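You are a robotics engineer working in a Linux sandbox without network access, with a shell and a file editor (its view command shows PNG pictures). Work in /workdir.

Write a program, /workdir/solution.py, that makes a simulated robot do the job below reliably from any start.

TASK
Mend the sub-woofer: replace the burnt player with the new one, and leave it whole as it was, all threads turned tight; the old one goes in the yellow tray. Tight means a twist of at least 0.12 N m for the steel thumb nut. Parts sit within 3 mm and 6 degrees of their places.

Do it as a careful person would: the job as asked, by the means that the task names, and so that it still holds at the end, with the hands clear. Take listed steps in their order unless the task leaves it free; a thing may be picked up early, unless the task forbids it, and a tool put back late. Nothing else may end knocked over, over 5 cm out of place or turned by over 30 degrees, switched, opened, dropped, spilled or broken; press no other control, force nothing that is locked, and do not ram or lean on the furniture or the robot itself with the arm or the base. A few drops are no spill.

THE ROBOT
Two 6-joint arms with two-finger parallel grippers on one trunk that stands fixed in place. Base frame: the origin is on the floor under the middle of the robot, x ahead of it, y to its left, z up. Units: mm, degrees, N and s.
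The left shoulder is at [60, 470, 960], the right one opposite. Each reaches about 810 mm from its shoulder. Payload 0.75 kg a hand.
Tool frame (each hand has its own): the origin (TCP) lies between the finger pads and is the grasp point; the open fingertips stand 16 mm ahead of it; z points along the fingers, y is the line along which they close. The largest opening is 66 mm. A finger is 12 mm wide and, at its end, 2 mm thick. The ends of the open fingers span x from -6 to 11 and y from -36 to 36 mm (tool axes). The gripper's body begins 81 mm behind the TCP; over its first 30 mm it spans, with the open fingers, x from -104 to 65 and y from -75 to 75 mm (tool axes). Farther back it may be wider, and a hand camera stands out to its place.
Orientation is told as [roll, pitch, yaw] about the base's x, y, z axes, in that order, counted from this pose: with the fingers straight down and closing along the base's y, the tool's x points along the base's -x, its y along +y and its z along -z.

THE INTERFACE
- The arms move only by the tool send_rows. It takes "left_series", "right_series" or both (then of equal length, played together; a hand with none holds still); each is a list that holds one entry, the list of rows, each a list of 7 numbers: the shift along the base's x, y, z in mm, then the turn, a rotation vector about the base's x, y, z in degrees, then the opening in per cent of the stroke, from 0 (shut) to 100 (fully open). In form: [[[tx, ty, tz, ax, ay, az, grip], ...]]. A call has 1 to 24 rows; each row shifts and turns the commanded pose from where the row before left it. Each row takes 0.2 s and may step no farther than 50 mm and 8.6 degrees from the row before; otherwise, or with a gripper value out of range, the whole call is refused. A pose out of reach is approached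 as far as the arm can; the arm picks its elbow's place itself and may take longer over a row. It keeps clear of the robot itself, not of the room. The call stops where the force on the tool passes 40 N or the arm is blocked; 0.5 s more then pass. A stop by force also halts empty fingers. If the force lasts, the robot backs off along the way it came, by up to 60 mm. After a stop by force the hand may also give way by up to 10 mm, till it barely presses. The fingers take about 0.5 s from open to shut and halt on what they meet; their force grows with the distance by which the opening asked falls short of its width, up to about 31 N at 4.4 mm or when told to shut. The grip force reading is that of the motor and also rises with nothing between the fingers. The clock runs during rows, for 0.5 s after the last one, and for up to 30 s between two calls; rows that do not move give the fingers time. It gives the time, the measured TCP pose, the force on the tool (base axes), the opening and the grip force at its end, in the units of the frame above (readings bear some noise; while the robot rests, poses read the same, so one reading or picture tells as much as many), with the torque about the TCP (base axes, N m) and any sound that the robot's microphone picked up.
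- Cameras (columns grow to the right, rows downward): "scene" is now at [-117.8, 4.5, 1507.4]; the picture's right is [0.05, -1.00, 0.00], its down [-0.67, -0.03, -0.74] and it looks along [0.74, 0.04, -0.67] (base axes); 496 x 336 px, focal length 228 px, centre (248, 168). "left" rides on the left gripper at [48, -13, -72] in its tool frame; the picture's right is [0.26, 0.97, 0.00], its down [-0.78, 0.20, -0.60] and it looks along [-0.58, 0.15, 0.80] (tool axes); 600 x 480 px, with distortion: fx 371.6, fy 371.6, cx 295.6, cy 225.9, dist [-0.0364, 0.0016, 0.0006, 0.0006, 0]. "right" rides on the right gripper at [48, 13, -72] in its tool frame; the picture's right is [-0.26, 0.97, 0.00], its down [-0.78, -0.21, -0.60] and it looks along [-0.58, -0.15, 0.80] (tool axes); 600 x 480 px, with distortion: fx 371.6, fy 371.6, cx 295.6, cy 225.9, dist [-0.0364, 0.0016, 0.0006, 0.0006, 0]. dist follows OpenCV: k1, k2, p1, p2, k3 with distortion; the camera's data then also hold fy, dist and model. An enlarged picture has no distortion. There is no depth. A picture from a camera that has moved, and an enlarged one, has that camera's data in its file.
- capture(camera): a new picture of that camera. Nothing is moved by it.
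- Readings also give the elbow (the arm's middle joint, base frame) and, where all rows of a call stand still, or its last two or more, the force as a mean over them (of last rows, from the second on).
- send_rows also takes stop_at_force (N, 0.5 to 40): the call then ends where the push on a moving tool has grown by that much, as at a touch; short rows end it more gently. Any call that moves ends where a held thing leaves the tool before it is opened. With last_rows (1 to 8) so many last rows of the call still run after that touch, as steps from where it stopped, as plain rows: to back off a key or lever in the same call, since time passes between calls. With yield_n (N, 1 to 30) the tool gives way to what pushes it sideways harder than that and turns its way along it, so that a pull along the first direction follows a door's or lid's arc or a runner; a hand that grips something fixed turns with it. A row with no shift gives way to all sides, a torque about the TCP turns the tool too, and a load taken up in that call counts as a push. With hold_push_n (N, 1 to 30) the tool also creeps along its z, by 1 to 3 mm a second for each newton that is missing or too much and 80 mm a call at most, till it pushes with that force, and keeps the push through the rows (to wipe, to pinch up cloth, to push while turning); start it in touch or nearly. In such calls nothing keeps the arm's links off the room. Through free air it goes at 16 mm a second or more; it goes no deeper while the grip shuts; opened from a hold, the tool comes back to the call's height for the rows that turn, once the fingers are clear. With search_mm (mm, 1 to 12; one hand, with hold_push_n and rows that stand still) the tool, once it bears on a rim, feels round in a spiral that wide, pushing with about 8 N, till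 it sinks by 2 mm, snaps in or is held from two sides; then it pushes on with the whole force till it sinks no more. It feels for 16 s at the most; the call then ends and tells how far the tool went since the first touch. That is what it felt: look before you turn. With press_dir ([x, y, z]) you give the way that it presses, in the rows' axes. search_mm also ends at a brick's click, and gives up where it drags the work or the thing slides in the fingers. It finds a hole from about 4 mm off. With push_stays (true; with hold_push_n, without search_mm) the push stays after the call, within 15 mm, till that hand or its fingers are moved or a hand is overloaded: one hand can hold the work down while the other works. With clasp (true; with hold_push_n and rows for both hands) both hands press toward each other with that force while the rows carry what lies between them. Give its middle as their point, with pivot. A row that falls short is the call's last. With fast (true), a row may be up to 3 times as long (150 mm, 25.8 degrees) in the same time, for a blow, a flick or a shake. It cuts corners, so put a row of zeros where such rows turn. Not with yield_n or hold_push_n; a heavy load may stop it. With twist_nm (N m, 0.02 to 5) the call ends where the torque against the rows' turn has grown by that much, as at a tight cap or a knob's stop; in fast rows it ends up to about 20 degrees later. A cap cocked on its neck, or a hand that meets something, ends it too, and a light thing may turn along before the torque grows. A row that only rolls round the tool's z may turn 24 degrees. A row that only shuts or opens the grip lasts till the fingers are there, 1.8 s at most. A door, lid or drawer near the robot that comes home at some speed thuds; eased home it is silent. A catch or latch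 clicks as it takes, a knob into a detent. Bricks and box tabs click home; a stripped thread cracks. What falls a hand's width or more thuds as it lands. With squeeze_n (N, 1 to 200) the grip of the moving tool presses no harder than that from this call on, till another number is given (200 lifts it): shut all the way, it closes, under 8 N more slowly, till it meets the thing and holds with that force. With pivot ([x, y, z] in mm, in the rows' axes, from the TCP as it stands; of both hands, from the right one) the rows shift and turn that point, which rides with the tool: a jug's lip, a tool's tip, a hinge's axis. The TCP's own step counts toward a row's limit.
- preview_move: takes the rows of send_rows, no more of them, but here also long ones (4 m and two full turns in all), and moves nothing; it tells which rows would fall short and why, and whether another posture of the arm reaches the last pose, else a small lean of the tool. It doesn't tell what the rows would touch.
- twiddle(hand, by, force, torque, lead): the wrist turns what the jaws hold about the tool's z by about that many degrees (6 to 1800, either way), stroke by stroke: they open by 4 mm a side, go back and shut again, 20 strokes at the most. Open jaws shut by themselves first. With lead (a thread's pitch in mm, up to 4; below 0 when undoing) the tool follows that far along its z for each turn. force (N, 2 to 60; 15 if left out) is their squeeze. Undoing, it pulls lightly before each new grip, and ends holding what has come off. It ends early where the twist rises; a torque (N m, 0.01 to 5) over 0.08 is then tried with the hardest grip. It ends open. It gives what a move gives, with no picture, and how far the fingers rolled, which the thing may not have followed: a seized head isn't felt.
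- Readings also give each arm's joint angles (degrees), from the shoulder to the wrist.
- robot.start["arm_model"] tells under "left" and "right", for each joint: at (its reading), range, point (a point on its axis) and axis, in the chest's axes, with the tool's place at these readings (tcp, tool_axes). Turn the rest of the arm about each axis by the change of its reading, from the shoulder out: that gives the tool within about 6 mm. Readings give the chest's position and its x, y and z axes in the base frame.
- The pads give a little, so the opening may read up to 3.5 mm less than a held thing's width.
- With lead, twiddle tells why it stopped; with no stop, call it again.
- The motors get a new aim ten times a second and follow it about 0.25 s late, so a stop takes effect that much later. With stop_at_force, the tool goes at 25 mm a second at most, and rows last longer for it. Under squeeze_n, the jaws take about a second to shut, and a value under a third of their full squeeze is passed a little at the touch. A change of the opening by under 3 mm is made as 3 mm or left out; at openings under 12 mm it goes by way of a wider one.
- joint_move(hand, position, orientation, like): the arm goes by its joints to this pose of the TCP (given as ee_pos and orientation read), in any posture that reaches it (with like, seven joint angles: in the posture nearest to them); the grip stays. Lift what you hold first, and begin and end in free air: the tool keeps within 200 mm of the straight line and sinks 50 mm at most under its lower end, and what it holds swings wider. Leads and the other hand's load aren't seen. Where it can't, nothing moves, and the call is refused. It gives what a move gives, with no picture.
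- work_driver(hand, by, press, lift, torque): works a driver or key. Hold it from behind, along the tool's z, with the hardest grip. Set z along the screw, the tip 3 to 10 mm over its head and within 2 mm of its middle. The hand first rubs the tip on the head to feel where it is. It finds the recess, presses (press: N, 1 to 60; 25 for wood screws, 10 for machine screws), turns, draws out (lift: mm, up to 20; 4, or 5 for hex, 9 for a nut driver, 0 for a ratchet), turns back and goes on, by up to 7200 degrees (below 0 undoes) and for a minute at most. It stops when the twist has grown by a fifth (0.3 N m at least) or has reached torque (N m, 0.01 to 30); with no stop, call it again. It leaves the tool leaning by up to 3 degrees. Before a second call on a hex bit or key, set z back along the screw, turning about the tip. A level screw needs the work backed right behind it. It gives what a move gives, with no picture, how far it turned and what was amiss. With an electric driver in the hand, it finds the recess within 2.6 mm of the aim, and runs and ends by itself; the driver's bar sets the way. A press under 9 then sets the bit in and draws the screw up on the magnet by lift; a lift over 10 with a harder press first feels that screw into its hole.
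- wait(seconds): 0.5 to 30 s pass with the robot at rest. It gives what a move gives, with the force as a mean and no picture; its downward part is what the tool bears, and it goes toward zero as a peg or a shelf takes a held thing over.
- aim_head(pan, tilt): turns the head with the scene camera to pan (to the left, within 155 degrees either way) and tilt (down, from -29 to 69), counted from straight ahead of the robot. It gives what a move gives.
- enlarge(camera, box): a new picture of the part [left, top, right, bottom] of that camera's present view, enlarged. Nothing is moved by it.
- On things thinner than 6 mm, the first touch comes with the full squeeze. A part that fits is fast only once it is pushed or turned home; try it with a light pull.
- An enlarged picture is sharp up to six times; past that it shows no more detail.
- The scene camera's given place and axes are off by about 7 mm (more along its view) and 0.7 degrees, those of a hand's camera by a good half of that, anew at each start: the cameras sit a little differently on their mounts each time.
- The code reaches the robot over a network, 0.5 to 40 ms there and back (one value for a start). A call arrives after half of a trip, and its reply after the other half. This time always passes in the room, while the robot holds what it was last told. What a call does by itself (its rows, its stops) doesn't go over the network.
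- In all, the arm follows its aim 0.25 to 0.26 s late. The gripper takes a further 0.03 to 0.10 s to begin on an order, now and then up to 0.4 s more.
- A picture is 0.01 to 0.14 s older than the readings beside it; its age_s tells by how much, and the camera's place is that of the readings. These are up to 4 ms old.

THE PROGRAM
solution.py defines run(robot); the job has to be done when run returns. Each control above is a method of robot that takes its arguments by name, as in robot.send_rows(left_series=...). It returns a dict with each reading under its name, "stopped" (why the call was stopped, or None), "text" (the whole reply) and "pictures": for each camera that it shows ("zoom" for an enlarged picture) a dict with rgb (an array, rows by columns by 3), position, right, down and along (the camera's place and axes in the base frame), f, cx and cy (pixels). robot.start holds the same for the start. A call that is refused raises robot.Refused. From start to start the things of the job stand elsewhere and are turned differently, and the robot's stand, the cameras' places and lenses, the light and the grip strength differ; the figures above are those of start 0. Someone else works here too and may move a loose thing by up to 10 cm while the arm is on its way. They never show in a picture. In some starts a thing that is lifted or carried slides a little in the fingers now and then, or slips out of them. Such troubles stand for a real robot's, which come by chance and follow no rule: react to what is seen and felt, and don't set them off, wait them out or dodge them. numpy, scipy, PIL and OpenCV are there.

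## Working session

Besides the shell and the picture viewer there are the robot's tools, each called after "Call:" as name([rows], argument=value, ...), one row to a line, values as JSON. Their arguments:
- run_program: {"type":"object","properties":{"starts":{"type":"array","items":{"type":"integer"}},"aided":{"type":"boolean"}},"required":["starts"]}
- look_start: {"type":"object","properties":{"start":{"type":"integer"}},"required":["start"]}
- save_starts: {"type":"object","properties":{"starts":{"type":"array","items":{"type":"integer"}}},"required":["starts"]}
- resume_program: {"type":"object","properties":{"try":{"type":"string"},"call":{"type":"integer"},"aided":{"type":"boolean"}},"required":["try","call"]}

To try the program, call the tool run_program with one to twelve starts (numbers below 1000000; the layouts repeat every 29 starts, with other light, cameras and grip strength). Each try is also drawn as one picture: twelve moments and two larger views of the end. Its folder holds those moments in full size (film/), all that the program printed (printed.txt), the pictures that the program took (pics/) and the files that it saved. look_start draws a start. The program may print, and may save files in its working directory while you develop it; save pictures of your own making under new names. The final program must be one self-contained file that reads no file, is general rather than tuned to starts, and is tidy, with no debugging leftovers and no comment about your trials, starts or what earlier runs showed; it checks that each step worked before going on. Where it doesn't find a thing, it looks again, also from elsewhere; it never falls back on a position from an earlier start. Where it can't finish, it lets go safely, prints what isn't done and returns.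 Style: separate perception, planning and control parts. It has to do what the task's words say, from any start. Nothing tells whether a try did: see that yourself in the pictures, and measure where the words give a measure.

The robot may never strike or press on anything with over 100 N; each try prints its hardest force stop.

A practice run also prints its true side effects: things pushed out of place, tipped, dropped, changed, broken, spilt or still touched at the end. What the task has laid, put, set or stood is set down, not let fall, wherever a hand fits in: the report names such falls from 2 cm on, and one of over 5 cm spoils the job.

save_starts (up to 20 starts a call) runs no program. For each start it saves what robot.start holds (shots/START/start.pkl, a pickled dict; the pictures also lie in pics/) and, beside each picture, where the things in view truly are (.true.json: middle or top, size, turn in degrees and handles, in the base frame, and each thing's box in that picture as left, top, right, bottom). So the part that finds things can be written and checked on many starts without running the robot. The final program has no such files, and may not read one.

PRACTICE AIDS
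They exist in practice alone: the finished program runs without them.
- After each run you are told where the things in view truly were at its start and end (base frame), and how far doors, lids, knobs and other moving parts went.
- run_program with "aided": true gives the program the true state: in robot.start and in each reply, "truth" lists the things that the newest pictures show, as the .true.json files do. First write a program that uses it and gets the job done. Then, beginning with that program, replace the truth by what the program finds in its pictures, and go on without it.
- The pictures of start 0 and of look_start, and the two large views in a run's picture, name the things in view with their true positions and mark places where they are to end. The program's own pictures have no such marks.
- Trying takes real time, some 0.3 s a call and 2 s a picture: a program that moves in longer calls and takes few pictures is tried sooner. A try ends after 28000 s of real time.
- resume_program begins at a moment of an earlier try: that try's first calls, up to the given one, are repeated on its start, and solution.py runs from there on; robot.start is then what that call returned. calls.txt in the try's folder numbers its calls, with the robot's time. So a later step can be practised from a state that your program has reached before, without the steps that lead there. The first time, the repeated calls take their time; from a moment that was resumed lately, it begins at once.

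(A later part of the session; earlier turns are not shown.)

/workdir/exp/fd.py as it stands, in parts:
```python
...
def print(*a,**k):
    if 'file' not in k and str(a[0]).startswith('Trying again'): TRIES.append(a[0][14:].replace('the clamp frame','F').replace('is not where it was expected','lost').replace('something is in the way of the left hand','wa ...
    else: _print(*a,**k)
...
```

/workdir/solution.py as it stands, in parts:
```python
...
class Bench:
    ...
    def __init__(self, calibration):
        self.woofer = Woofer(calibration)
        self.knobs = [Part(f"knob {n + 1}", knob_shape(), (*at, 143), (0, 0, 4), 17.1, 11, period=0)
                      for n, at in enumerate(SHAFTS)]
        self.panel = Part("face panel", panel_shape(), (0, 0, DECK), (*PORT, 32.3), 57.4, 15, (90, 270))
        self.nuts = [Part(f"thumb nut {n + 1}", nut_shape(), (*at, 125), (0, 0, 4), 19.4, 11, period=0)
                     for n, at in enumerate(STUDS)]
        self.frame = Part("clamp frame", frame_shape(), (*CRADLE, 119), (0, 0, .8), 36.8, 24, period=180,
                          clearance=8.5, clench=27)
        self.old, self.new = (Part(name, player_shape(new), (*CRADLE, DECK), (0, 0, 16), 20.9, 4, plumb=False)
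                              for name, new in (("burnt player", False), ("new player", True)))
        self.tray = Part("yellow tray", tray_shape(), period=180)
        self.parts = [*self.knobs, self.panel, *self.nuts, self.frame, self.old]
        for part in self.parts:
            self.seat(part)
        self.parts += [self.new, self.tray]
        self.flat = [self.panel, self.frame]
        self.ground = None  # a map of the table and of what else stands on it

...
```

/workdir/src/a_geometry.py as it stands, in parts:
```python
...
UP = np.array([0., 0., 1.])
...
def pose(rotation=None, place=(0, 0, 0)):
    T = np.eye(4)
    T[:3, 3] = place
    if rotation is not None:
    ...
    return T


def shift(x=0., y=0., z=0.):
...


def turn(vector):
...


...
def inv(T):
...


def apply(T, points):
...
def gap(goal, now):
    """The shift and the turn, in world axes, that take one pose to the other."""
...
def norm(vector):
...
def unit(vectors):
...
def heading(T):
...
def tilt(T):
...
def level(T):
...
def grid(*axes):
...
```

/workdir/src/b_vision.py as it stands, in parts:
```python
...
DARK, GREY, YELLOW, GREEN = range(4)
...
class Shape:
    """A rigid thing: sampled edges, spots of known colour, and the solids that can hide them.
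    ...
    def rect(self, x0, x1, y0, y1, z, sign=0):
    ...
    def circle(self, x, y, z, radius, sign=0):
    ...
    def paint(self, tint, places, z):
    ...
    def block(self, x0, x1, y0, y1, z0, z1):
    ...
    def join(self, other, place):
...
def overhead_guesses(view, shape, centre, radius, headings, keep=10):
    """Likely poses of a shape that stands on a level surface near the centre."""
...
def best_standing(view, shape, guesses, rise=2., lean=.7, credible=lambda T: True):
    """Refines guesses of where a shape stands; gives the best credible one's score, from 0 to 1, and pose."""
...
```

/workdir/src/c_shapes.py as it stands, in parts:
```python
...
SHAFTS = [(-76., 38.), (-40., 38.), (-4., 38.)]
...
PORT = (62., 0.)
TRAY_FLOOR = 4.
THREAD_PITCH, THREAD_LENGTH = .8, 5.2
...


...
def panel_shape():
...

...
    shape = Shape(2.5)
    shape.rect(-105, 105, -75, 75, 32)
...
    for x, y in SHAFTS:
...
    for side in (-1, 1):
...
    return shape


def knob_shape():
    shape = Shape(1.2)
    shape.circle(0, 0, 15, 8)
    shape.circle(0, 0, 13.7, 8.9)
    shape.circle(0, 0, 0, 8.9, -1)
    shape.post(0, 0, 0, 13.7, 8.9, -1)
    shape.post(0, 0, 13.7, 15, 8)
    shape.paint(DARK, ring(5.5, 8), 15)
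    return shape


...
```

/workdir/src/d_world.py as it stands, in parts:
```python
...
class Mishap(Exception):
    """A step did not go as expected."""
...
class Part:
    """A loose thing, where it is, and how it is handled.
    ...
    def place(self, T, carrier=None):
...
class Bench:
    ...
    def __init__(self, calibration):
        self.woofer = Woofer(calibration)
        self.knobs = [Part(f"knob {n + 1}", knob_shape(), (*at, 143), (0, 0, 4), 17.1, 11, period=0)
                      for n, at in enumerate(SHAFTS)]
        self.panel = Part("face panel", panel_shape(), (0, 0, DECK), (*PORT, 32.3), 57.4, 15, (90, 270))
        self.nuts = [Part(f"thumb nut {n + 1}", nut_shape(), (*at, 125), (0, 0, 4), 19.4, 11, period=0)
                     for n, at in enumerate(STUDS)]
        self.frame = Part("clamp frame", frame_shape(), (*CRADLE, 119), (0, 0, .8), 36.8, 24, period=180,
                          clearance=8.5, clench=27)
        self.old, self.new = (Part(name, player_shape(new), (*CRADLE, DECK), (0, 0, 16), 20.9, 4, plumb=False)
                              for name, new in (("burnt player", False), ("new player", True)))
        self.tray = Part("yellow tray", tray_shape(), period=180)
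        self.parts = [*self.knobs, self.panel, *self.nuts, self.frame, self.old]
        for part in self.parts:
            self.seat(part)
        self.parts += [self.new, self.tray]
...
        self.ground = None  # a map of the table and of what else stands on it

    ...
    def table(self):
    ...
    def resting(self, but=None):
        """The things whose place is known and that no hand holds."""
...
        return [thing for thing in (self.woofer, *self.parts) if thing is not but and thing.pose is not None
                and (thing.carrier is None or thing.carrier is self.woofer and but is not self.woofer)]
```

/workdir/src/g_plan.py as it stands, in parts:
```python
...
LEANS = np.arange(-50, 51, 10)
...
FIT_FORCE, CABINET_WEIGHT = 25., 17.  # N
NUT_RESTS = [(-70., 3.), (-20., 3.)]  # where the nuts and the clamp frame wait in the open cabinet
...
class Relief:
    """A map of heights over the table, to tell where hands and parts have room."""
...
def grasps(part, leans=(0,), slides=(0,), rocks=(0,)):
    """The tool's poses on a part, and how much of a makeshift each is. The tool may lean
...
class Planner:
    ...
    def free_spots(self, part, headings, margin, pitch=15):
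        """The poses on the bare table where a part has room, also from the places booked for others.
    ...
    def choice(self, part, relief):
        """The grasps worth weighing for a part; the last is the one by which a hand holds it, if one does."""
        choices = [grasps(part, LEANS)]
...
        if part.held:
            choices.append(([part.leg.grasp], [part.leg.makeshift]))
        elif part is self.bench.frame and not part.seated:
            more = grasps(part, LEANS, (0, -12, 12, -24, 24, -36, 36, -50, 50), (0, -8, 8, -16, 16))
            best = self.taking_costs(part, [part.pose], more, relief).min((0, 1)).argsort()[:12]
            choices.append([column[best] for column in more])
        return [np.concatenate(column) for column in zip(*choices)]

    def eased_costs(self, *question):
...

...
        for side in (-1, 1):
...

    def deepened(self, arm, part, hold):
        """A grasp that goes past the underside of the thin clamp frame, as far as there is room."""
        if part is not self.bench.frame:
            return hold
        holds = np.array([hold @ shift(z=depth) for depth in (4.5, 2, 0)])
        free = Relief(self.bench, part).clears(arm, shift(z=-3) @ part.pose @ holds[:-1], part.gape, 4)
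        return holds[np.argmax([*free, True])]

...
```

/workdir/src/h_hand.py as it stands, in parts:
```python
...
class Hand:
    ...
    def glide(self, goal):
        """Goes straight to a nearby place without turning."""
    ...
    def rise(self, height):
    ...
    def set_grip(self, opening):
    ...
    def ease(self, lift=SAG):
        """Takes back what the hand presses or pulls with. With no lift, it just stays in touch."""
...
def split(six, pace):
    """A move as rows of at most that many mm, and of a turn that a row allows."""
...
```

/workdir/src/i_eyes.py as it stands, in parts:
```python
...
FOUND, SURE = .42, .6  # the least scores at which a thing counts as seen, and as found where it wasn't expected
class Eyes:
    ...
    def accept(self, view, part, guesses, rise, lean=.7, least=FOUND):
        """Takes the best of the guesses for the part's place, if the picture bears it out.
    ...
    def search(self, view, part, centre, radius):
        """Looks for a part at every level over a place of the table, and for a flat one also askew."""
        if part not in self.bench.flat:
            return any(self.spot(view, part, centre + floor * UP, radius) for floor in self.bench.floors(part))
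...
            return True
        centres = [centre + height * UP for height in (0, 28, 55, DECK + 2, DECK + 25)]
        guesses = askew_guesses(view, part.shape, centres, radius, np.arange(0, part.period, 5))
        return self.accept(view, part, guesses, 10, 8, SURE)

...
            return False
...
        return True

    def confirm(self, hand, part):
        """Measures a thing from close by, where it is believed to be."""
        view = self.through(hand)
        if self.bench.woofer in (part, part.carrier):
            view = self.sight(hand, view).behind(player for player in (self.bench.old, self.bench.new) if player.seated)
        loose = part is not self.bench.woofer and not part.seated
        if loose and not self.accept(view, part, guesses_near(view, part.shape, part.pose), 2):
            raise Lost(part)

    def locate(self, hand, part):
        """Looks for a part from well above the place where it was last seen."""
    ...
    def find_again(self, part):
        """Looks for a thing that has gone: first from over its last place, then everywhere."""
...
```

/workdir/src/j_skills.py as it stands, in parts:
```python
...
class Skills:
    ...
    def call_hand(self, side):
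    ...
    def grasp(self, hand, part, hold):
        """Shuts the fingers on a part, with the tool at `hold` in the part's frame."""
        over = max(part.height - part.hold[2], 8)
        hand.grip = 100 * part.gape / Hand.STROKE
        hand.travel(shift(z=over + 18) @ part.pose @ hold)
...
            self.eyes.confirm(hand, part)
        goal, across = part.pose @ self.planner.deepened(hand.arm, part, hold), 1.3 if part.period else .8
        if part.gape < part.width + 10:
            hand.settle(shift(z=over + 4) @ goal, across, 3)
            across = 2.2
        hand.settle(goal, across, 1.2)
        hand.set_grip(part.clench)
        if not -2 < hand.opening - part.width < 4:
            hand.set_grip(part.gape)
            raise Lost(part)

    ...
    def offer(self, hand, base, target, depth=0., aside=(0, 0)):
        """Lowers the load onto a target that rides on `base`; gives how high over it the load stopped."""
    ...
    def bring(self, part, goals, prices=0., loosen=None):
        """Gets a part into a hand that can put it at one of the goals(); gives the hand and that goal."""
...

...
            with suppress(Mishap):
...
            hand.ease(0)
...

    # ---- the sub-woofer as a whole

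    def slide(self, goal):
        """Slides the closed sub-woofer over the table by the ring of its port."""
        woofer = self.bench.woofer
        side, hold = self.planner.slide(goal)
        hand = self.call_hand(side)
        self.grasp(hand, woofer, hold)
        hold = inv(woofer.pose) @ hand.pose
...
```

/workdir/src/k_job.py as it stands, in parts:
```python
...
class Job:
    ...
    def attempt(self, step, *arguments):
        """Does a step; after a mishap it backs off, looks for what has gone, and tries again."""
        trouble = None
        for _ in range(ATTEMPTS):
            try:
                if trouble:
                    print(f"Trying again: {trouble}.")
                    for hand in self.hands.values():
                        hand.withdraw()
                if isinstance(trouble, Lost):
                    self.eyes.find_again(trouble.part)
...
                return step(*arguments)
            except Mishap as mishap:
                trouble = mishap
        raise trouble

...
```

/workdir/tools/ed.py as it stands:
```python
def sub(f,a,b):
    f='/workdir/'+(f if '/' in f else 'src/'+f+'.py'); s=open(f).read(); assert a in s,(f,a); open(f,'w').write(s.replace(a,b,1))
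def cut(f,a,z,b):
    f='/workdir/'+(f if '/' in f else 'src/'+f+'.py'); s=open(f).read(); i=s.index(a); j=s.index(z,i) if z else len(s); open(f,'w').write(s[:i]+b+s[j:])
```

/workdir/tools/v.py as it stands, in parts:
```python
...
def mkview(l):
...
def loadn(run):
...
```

View /workdir/view/a.jpg

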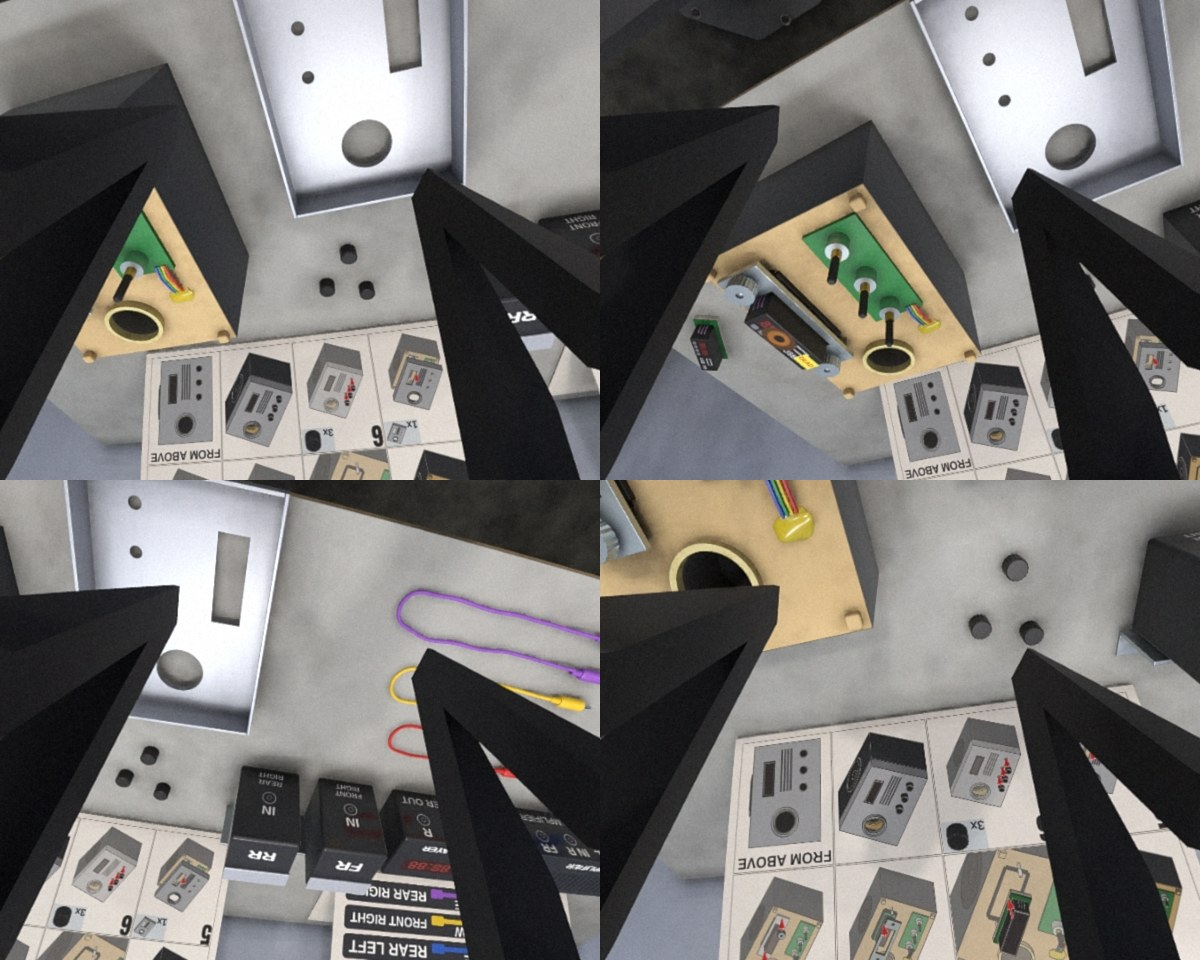

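```bash
cd /workdir && cat > /tmp/e.py <<'EOF'
exec(open('/workdir/tools/ed.py').read())
sub('c_shapes','def knob_shape():','''def hollow_shape():
    """The face panel when it lies on its face."""
    shape = Shape(2.5)
    shape.rect(-105, 105, -75, 75, 32)
    shape.rect(-103, 103, -73, 73, 2, 1)
    shape.rect(-67.5, 7.5, 25.5, 50.5, 2, -1)
    shape.circle(*PORT, 2, 21.5, -1)
    for x, y in SHAFTS:
        shape.circle(x, -y, 2, 5, -1)
    for side in (-1, 1):
        shape.block(-105, 105, *sorted((73 * side, 75 * side)), 0, 32)
        shape.block(*sorted((103 * side, 105 * side)), -75, 75, 0, 32)
    shape.paint(GREY, grid((-85, 20, 90), (-55, 10, 60)), 2)
    return shape


def knob_shape():''')
sub('c_shapes','THREAD_PITCH, THREAD_LENGTH = .8, 5.2\n','THREAD_PITCH, THREAD_LENGTH = .8, 5.2\nOVERTURN = pose(turn((180, 0, 0)), (0, 0, 32))  # between the face panel and the hollow that it is when overturned\n')
sub('d_world','''        self.flat = [self.panel, self.frame]''','''        self.hollow = Part("overturned face panel", hollow_shape(), hold=(104, 0, 15), width=1., closings=(90, 270),
                           clearance=35)
        self.flat = [self.panel, self.hollow, self.frame]''')
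sub('d_world','''        """The things whose place is known and that no hand holds."""
''','''        """The things whose place is known and that no hand holds."""
        but = self.panel if but is self.hollow else but
''')
sub('g_plan','''        choices = [grasps(part, LEANS)]
''','''        choices = [grasps(part, LEANS)]
        if part is self.bench.hollow:
            holds = grasps(part, (-60, -50, -20, 0, 20, 50, 60), (0, -2 * part.hold[0]))[0]
            choices = [(holds, np.zeros(len(holds)))]
''')
sub('g_plan','''    def deepened(''','''    def tipping_places(self):
        """The poses, on a long edge, from which the overturned face panel tips face up onto the bare table,
        and what it costs to draw the hand out from under it there."""
        hollow, relief = self.bench.hollow, Relief(self.bench, self.bench.panel)
        self.booked.clear()
        spots = self.free_spots(hollow, heading(hollow.pose) + np.arange(-60, 61, 15), 10, 20)
        poses, drawn = [], []
        for side in (-1, 1):
            edge = shift(y=side * hollow.half[1])
            tipped = edge @ pose(turn((-side * TIPPING, 0, 0))) @ inv(edge) @ OVERTURN
            poses += list(spots @ tipped)
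            drawn += list(spots @ shift(0, -side * DRAW_OUT[0], DRAW_OUT[1]) @ tipped)
        costs = self.eased_costs(hollow, drawn, self.choice(hollow, relief), relief).min((1, 2))
        costs += [norm(gap(T, hollow.pose)[:2]) / 5 for T in poses]
        return np.reshape(poses, (-1, 4, 4))[np.isfinite(costs)], costs[np.isfinite(costs)]

    def deepened(''')
sub('g_plan','FIT_FORCE, CABINET','TIPPING, DRAW_OUT = 62., (55., 45.)  # the slope at which the face panel is let go, and the hand\'s way out and up\nFIT_FORCE, CABINET')
sub('i_eyes','''        centres = [centre + height''','''        if part is self.bench.panel and self.overturned(view, centre, radius):
            return True
        centres = [centre + height''')
sub('i_eyes','''    def confirm(self''','''    def overturned(self, view, centre, radius):
        """Tells whether the face panel lies on its face near a place of the table."""
        hollow = self.bench.hollow
        guesses = overhead_guesses(view, hollow.shape, centre + 8 * UP, radius + 80, range(0, 360, 5))
        if not self.accept(view, hollow, guesses, 6, 6, SURE):
            return False
        self.bench.panel.place(hollow.pose @ OVERTURN)
        return True

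    def confirm(self''')
sub('j_skills','''        self.eyes.confirm(hand, part)
        goal, across''','''        if part is not self.bench.hollow:  # its walls hide its marks from a leaning hand
            self.eyes.confirm(hand, part)
        goal, across''')
sub('j_skills','''    # ---- the sub-woofer as a whole''','''    def turn_over(self):
        """Stands the overturned face panel on its edge, leaning so far that it tips face up as the hand draws out."""
        hollow, panel = self.bench.hollow, self.bench.panel
        with suppress(Lost):
            if not hollow.held:
                self.eyes.locate(self.call_hand(self.planner.worker), hollow)
            places, prices = self.planner.tipping_places()
            hand, target = self.bring(hollow, lambda: places, prices)
            with suppress(Mishap):
                self.offer(hand, None, target)
            hand.ease(0)
            hollow.place(target)
            hand.load, way = None, unit(target[:3, 2] * (1, 1, 0))
            hand.set_grip(hollow.gape)
            hand.glide(shift(*DRAW_OUT[0] * way + DRAW_OUT[1] * UP) @ hand.pose)
            hand.rise(60)
            panel.place(shift(*target[:3, 3] + 60 * way) @ level(target) @ OVERTURN)
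        self.eyes.find_again(panel)
        if tilt(panel.pose) > 90:
            raise Mishap("the face panel still lies on its face")

    # ---- the sub-woofer as a whole''')
sub('k_job','''                return step(*arguments)''','''                if tilt(self.bench.panel.pose) > 90:
                    self.skills.turn_over()
                return step(*arguments)''')
EOF
python3 /tmp/e.py && sed -n '/^def tilt/,/^def wrap/p;/^def level/,+4p;/^def slope/,+4p;/^def heading/,+3p' src/a_geometry.py | head -40
cat > /tmp/h1.py <<'EOF'
exec(open('/workdir/tools/v.py').read())
import re,time
from multiprocessing import Pool
sh=hollow_shape(); ps=panel_shape()
def job(r):
    run=r.split('/')[-1]; L=loadn(run); o=[]; seen=0
    for l in L:
        t=[t for t in l['truth'] or [] if 'face panel' in t['name'] and 'centre' in t]
        if not t or l['tag'].endswith('load'): continue
        t=t[0]
        if t.get('tilt',0)>150 and seen<7 or 20<t.get('tilt',0)<90 and l['n']%5==0 or t.get('tilt',0)<5 and t['centre'][2]<780 and l['n']%3==0:
            seen+=t.get('tilt',0)>150
            v=mkview(l); c=np.r_[t['centre'][:2],740+8.]+(40,-60,0); s,T=best_standing(v,sh,overhead_guesses(v,sh,c,200,range(0,360,5)),6,6)
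            o.append('%s%d:%.2f'%(l['tag'].split(':')[1][0],t.get('tilt',0),s)+('(%d,%d)'%(norm(apply(T,(0,0,12))-t['centre']),tilt(T)) if t.get('tilt',0)>150 and T is not None else ''))
    return run[-4:]+' '+' '.join(o[:14])
with Pool(2) as p: print(*p.map(job,sorted(glob.glob('/workdir/runs/064_*'))),sep='\n')
EOF
timeout 550 python3 /tmp/h1.py
```

```text
def heading(T):
    return float(np.degrees(np.arctan2(T[1, 0], T[0, 0])))


def tilt(T):
    return float(np.degrees(np.arccos(np.clip(T[2, 2], -1, 1))))


def level(T):
def level(T):
    return shift(*T[:3, 3]) @ spin(heading(T))
    return shift(*T[:3, 3]) @ spin(heading(T))




def slope(T):
def slope(T):
def slope(T):
    """What a pose has beyond its place and heading; a slight tilt counts as none."""
    """What a pose has beyond its place and heading; a slight tilt counts as none."""
    return inv(level(T)) @ T if tilt(T) > 3 else np.eye(4)
    return inv(level(T)) @ T if tilt(T) > 3 else np.eye(4)




def grid(*axes):
    return np.stack(np.meshgrid(*axes, indexing="ij"), -1).reshape(-1, len(axes)).astype(float)


def ring(radius, count):
    angles = np.linspace(0, 2 * np.pi, count, endpoint=False)
    return radius * np.c_[np.cos(angles), np.sin(angles)]

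multiprocessing.pool.RemoteTraceback: 
"""
Traceback (most recent call last):
  File "/tmp/h1.py", line 6, in job
    run=r.split('/')[-1]; L=loadn(run); o=[]; seen=0
                            ~~~~~^^^^^
  File "<string>", line 44, in loadn
FileNotFoundError: [Errno 2] No such file or directory: '/workdir/runs/064_start3114/log.pkl'
"""

The above exception was the direct cause of the following exception:

Traceback (most recent call last):
  File "/tmp/h1.py", line 16, in <module>
    with Pool(2) as p: print(*p.map(job,sorted(glob.glob('/workdir/runs/064_*'))),sep='\n')
                              ~~~~~^^^^^^^^^^^^^^^^^^^^^^^^^^^^^^^^^^^^^^^^^^^^^^
FileNotFoundError: [Errno 2] No such file or directory: '/workdir/runs/064_start3114/log.pkl'
```

```bash
cd /workdir && cmp solution.py old/final_069.py && echo same; ls; ls runs | tail -5; diff -r old/src_069 src | head -300
```

```text
same
__pycache__
dev.py
exp
mk.sh
old
pics
runs
shots
solution.py
src
start0
tools
view
vis0.py
069_start5032
069_start5034
069_start5036
069_start5038
069_start5040
diff -r old/src_069/c_shapes.py src/c_shapes.py
13a14
> OVERTURN = pose(turn((180, 0, 0)), (0, 0, 32))  # between the face panel and the hollow that it is when overturned
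69a71,86
>     return shape
> 
> 
> def hollow_shape():
>     """The face panel when it lies on its face."""
>     shape = Shape(2.5)
>     shape.rect(-105, 105, -75, 75, 32)
>     shape.rect(-103, 103, -73, 73, 2, 1)
>     shape.rect(-67.5, 7.5, 25.5, 50.5, 2, -1)
>     shape.circle(*PORT, 2, 21.5, -1)
>     for x, y in SHAFTS:
>         shape.circle(x, -y, 2, 5, -1)
>     for side in (-1, 1):
>         shape.block(-105, 105, *sorted((73 * side, 75 * side)), 0, 32)
>         shape.block(*sorted((103 * side, 105 * side)), -75, 75, 0, 32)
>     shape.paint(GREY, grid((-85, 20, 90), (-55, 10, 60)), 2)
diff -r old/src_069/d_world.py src/d_world.py
101c101,103
<         self.flat = [self.panel, self.frame]
---
>         self.hollow = Part("overturned face panel", hollow_shape(), hold=(104, 0, 15), width=1., closings=(90, 270),
>                            clearance=35)
>         self.flat = [self.panel, self.hollow, self.frame]
144a147
>         but = self.panel if but is self.hollow else but
diff -r old/src_069/g_plan.py src/g_plan.py
8a9
> TIPPING, DRAW_OUT = 62., (55., 45.)  # the slope at which the face panel is let go, and the hand's way out and up
196a198,200
>         if part is self.bench.hollow:
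>             holds = grasps(part, (-60, -50, -20, 0, 20, 50, 60), (0, -2 * part.hold[0]))[0]
>             choices = [(holds, np.zeros(len(holds)))]
251a256,271
> 
>     def tipping_places(self):
>         """The poses, on a long edge, from which the overturned face panel tips face up onto the bare table,
>         and what it costs to draw the hand out from under it there."""
>         hollow, relief = self.bench.hollow, Relief(self.bench, self.bench.panel)
>         self.booked.clear()
>         spots = self.free_spots(hollow, heading(hollow.pose) + np.arange(-60, 61, 15), 10, 20)
>         poses, drawn = [], []
>         for side in (-1, 1):
>             edge = shift(y=side * hollow.half[1])
>             tipped = edge @ pose(turn((-side * TIPPING, 0, 0))) @ inv(edge) @ OVERTURN
>             poses += list(spots @ tipped)
>             drawn += list(spots @ shift(0, -side * DRAW_OUT[0], DRAW_OUT[1]) @ tipped)
>         costs = self.eased_costs(hollow, drawn, self.choice(hollow, relief), relief).min((1, 2))
>         costs += [norm(gap(T, hollow.pose)[:2]) / 5 for T in poses]
>         return np.reshape(poses, (-1, 4, 4))[np.isfinite(costs)], costs[np.isfinite(costs)]
diff -r old/src_069/i_eyes.py src/i_eyes.py
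185a186,187
>         if part is self.bench.panel and self.overturned(view, centre, radius):
>             return True
188a191,199
> 
>     def overturned(self, view, centre, radius):
>         """Tells whether the face panel lies on its face near a place of the table."""
>         hollow = self.bench.hollow
>         guesses = overhead_guesses(view, hollow.shape, centre + 8 * UP, radius + 80, range(0, 360, 5))
>         if not self.accept(view, hollow, guesses, 6, 6, SURE):
>             return False
>         self.bench.panel.place(hollow.pose @ OVERTURN)
>         return True
diff -r old/src_069/j_skills.py src/j_skills.py
26c26,27
<         self.eyes.confirm(hand, part)
---
>         if part is not self.bench.hollow:  # its walls hide its marks from a leaning hand
>             self.eyes.confirm(hand, part)
176a178,198
> 
>     def turn_over(self):
>         """Stands the overturned face panel on its edge, leaning so far that it tips face up as the hand draws out."""
>         hollow, panel = self.bench.hollow, self.bench.panel
>         with suppress(Lost):
>             if not hollow.held:
>                 self.eyes.locate(self.call_hand(self.planner.worker), hollow)
>             places, prices = self.planner.tipping_places()
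>             hand, target = self.bring(hollow, lambda: places, prices)
>             with suppress(Mishap):
>                 self.offer(hand, None, target)
>             hand.ease(0)
>             hollow.place(target)
>             hand.load, way = None, unit(target[:3, 2] * (1, 1, 0))
>             hand.set_grip(hollow.gape)
>             hand.glide(shift(*DRAW_OUT[0] * way + DRAW_OUT[1] * UP) @ hand.pose)
>             hand.rise(60)
>             panel.place(shift(*target[:3, 3] + 60 * way) @ level(target) @ OVERTURN)
>         self.eyes.find_again(panel)
>         if tilt(panel.pose) > 90:
>             raise Mishap("the face panel still lies on its face")
diff -r old/src_069/k_job.py src/k_job.py
48a49,50
>                 if tilt(self.bench.panel.pose) > 90:
>                     self.skills.turn_over()
```

```bash
cd /workdir && cat /tmp/h1.py; cat exp/pd.py; cat mk.sh; cat exp/common.py
```

```text
exec(open('/workdir/tools/v.py').read())
import re,time
from multiprocessing import Pool
sh=hollow_shape(); ps=panel_shape()
def job(r):
    run=r.split('/')[-1]; L=loadn(run); o=[]; seen=0
    for l in L:
        t=[t for t in l['truth'] or [] if 'face panel' in t['name'] and 'centre' in t]
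        if not t or l['tag'].endswith('load'): continue
        t=t[0]
        if t.get('tilt',0)>150 and seen<7 or 20<t.get('tilt',0)<90 and l['n']%5==0 or t.get('tilt',0)<5 and t['centre'][2]<780 and l['n']%3==0:
            seen+=t.get('tilt',0)>150
            v=mkview(l); c=np.r_[t['centre'][:2],740+8.]+(40,-60,0); s,T=best_standing(v,sh,overhead_guesses(v,sh,c,200,range(0,360,5)),6,6)
            o.append('%s%d:%.2f'%(l['tag'].split(':')[1][0],t.get('tilt',0),s)+('(%d,%d)'%(norm(apply(T,(0,0,12))-t['centre']),tilt(T)) if t.get('tilt',0)>150 and T is not None else ''))
    return run[-4:]+' '+' '.join(o[:14])
with Pool(2) as p: print(*p.map(job,sorted(glob.glob('/workdir/runs/064_*'))),sep='\n')
STOP=5; ATTEMPTS=5; RNG=np.random.default_rng(); ARMED=[]
def after(job):
    for n in range(2):
        CTX.append('5'); say('STEP off'); ARMED[:]=[1]; job.attempt(job.park,job.bench.panel)
        CTX.append('16'); say('STEP on'); ARMED[:]=[1]; job.attempt(job.push_on,job.bench.panel,(12,0,32)); tru('panel')
    print('cycles done')
@hook(Hand,'come_down')
def _(f,h,way,aim):
    if h.load and ARMED and len(way)>14:
        B=inv(h.calibration.box()); T=inv(h.read)@h.load.pose; c=np.array([norm((B@w@T)[:2,3]) for w in way])
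        if c.min()<45 and c.max()>170:
            ARMED.clear(); want=RNG.uniform(60,125) if RNG.random()<.75 else RNG.uniform(5,60)
            i=int(np.abs(c-want).argmin()) if want<60 else next(k for k in range(len(c)-1) if (c[k]-want)*(c[k+1]-want)<=0)
            if want>=60:
                i+=1; d=(want-c[i-1])/(c[i]-c[i-1]); way=list(way); step=gap(way[i],way[i-1])
                way[i-1:i+3]=[moved(way[i-1],step*(d+k)) for k in (-1,0,1,2)] if norm(gap(way[i-1],way[i-2])[:2])>20 or d>.5 else way[i-1:i+3]
            aims=[h.aim]+list(way[:i+3]); steps=[]; grips=[]
            for k,(a,b) in enumerate(zip(aims,aims[1:])):
                s=split(gap(b,a),48); steps+=s; grips+=[h.grip if k<=i else 100.]*len(s)
            g=h.grip; say('** DROP at %.0f'%want)
            if len(steps)>20: h.send(steps[:-20],grips[:-20]); steps,grips=steps[-20:],grips[-20:]
            h.send(steps+[STILL]*4,grips+[100.]+[g]*3)
    return f(h,way,aim)
@hook(Eyes,'find_again')
def _(f,s,p):
    try: f(s,p)
    finally:
        t=[t for t in PX.truth or [] if p.name[-5:] in t['name'] and 'centre' in t]; B=inv(s.bench.woofer.pose)
        if p in s.bench.flat: say('** found',apply(B@p.pose,p.height/2*UP).round(),round(tilt(p.pose)),'true',*[(apply(B,t['centre']).round().tolist(),t.get('tilt')) for t in t])
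_run=run
def run(robot):
    _run(robot); raise SystemExit('dev')
_say=say
def say(*a):
    if 'MISHAP' in str(a[0]): print('%4d %4.0f'%(PX.n,PX.t),*a,file=FULL,flush=True)
    else: _say(*a)
#!/bin/bash
# mk.sh exp_file|- [run step]: dev build, resuming before that step.  mk.sh final: plain build
cd /workdir
if [ "$1" = final ]; then cat src/*.py | sed -e :a -e '/^\n*$/{$d;N;ba' -e '}' > solution.py; else
cat src/*.py exp/common.py > solution.py; [ "$1" != - ] && cat $1 >> solution.py
if [ -n "$2" ]; then python3 -c "import zlib;print('STATE=',zlib.compress(open('runs/$2/state$3.pkl','rb').read()))" >> solution.py; grep -E "STEP $3 |END" $(ls runs/$2/full.txt runs/$2/printed.txt 2>/dev/null| head -1) | head -1; fi; fi
python3 -m py_compile solution.py
# ---------------------------------------------------------------- development harness
import sys, pickle, functools, traceback
np.set_printoptions(precision=1, suppress=True, linewidth=200)
LOG=[]; CTX=[]; STATE=None; STOP=99; CALLS0=0
def extra(r): return [l for l in r['text'].split('\n') if not l.startswith(('left_','right_','left joints','right joints','time','chest','head ','stops so far'))]
class Proxy:
    def __init__(s,r,n=0): s.r=r; s.n=n; s.t=0; s.start=r.start; s.Refused=r.Refused; s.truth=None; s.rows=open('rows.txt','w')
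    def __getattr__(s,k):
        def f(**a):
            r=getattr(s.r,k)(**a); s.n+=1; s.t=r.get('time',s.t)
            if r.get('pictures'): s.pic=list(r['pictures'].values())[0]; s.truth=r.get('truth')
            s.last=r
            if k=='send_rows' and extra(r): say('  !',r['stopped'],*extra(r))
            return r
        return f
    def __reduce__(s): return (get_proxy,())
def get_proxy(): return PX
FULL=open('full.txt','w')
def say(*a):
    print('%4d %4.0f'%(PX.n,PX.t),*a,file=FULL,flush=True)
    if LOUD or '**' in str(a[0]) or a[0]=='END': print(PX.n,'s'+CTX[-1],*a)
LOUD=False; Shape.bores=[]
def tru(*names):
    for t in PX.truth or []:
        if 'centre' in t and any(n in t['name'] for n in names): say('    true',t['name'],t['centre'],t.get('yaw'),t.get('tilt'),t.get('foot_top_z'))
def hook(cls,name):
    def deco(g):
        f=getattr(cls,name); setattr(cls,name,functools.wraps(f)(lambda *a,**k:g(f,*a,**k)))
    return deco
def tipbox(h): return apply(inv(h.calibration.box())@h.pose,(0,0,16))
def keep(view,tag):
    p=dict(PX.pic); p['rgb']=cv2.imencode('.png',view.rgb)[1]
    view.log=dict(tag=CTX[-1]+':'+tag,n=PX.n,pic=p,pose=view.pose,screens=list(view.screens),truth=PX.truth,fits=[]); LOG.append(view.log); return view
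@hook(Eyes,'through')
def _(f,s,h,of_load=False):
    v=keep(f(s,h,of_load),'load' if of_load else h.side); v.log.update(tool=h.pose,mount=s.calibration.mount(h.side),box=s.calibration.box(),opening=h.opening); return v
@hook(Eyes,'scene')
def _(f,s,*a): return keep(f(s,*a),'scene')
_refine=refine; BEST=[]
def refine(view,shape,*a,**k):
    f=_refine(view,shape,*a,**k); BEST.append((f.merit,f,view,shape)); return f
def best():
    m,f,v,sh=max(BEST,key=lambda b:b[0]); v.log['fits'].append((sh,f.T)); return 'm%.2f n%d'%(m,f.count)
@hook(Eyes,'sight')
def _(f,s,h,*a):
    BEST.clear(); b=s.calibration.box()
    try: return f(s,h,*a)
    finally:
        t=best(); d=gap(s.calibration.box(),b)[[0,1,2,5]]
        if norm(d)>2.5 and CTX[-1]!='0' or float(t[1:5])<.58: say('  sight',t,d)
_bs=best_standing; SC=[0]
def best_standing(view,shape,*a,**k):
    r=_bs(view,shape,*a,**k); SC[0]=r[0]
    if r[1] is not None: view.log['fits'].append((shape,inv(view.pose)@r[1]))
    return r
@hook(Eyes,'accept')
def _(f,s,v,p,*a,**k):
    b=p.pose; r=f(s,v,p,*a,**k); say('  see',p.name,'%.2f'%SC[0],r and (p.pose[:3,3] if b is None else gap(p.pose,b)[[0,1,2,5]]),*(['tilt',rotvec(slope(p.pose))[:2],'box',apply(inv(s.bench.woofer.pose),p.pose[:3,3])] if r and (tilt(p.pose)>7 or len(a)>2 and a[1]==10) else [])); return r
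@hook(Eyes,'check_load')
def _(f,s,h,p,held,**k):
    BEST.clear(); r=f(s,h,p,held,**k); say('  load',best(),gap(r@shift(*p.hold),held@shift(*p.hold)),'w',h.opening); return r
@hook(Hand,'send')
def _(f,h,steps,*a,**k):
    try: return f(h,steps,*a,**k)
    finally: print(PX.n,PX.t,h.side[0],len(steps),np.sum(steps,0),'tip',tipbox(h),'F',h.force,'Tz %.2f'%h.twist,'w',h.opening,'lag',gap(h.aim,h.read)-h.free_lag,*extra(PX.last),file=PX.rows,flush=True); h.fmin=min(getattr(h,'fmin',0),h.force[2])
@hook(Hand,'sink')
def _(f,h,g,*a,**k): r=f(h,g,*a,**k); say('  sink left %.1f'%r,'xy',h.miss(g)[:2],'F',h.force); return r
@hook(Hand,'pull')
def _(f,h,*a): h.fmin=0; r=f(h,*a); say('  pull',a,r,'Fmin',h.fmin,'w',h.opening) if h.grip<80 or h.fmin<-7 else None; return r
@hook(Hand,'press')
def _(f,h,*a): z=h.pose[2,3]; r=f(h,*a); say('  press',r,'F',h.force,'dz %.1f'%(h.pose[2,3]-z),'strain %.0f'%h.strain); return r
TW=[]
@hook(Hand,'wind')
def _(f,h,*a): n=PX.n; r=f(h,*a); TW.append('%.0f%s'%(100*r,'|'*(a[1]>9))); return r
@hook(Skills,'tighten')
def _(f,*a):
    TW.clear()
    try: return f(*a)
    finally: say('  twists',*TW)
@hook(Mishap,'__init__')
def _(f,s,*a): f(s,*a); say('  no room' if isinstance(s,NoRoom) else '  ** MISHAP',*a,[x.name for x in traceback.extract_stack() if x.name not in('<lambda>','_','__init__')][-3:])
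@hook(Skills,'grasp')
def _(f,s,h,p,*a):
    f(s,h,p,*a)
    if GRASP_PICS: v=s.eyes.through(h); v.log.update(tag='grasp '+p.name,part=p.pose)
GRASP_PICS=False
@hook(Hand,'settle')
def _(f,h,g,*a):
    n=PX.n; f(h,g,*a)
    if PX.n-n>3: say('  settle',PX.n-n,h.miss(g),gap(g,h.pose)[3:],'slack %.0f'%h.arm.slack(h.read))
@hook(Planner,'leg')
def _(f,s,p,*a):
    g=f(s,p,*a)
    if not p.plumb or not g.last or g.makeshift: say('  leg',g.side,'stance',rotvec(g.stance),'lean',round(180-tilt(g.grasp)),g.makeshift,g.target[:2,3],round(heading(g.target)),g.last)
    return g
class Pk(pickle.Pickler):
    def persistent_id(s,o):
        if isinstance(o,Proxy): return 'PX'
        if isinstance(o,type) and globals().get(o.__name__) is o and o.__module__==Proxy.__module__: return o.__name__
class Un(pickle.Unpickler):
    def persistent_load(s,i): return globals()[i]
def save(o,name):
    with open(name,'wb') as f: Pk(f).dump(o)
def after(job): pass
def run(robot):
    global PX
    import io, zlib
    PX=Proxy(robot); first=0
    if STATE:
        job,first,PX.n=Un(io.BytesIO(zlib.decompress(STATE))).load()
        for h in job.hands.values():
            if h.side+'_ee_pos' in robot.start: h.note(robot.start)
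        job.planner.shunned=[]; job.bench.flat=[job.bench.panel,job.bench.frame]
        fresh=Bench(job.eyes.calibration)
        for a,b in zip([job.bench.woofer]+job.bench.parts,[fresh.woofer]+fresh.parts):
            a.__dict__={**b.__dict__,**{k:v for k,v in a.__dict__.items() if k in('carrier','local','seated')}}
    else: job=Job(PX)
    try:
        for k,(name,f,a) in enumerate(job.steps()):
            if k<first: continue
            if k>=STOP: break
            CTX.append(str(k)); say('STEP',k,name)
            job.attempt(f,*a) if hasattr(job,'attempt') else f(*a)
            save((job,k+1,PX.n),'state%d.pkl'%(k+1))
        CTX.append('x'); say('END'); after(job)
    except Exception: print(''.join(traceback.format_exc().splitlines(True)[-1 if isinstance(sys.exc_info()[1],Mishap) else -7:]))
    finally: save(LOG,'log.pkl')
```

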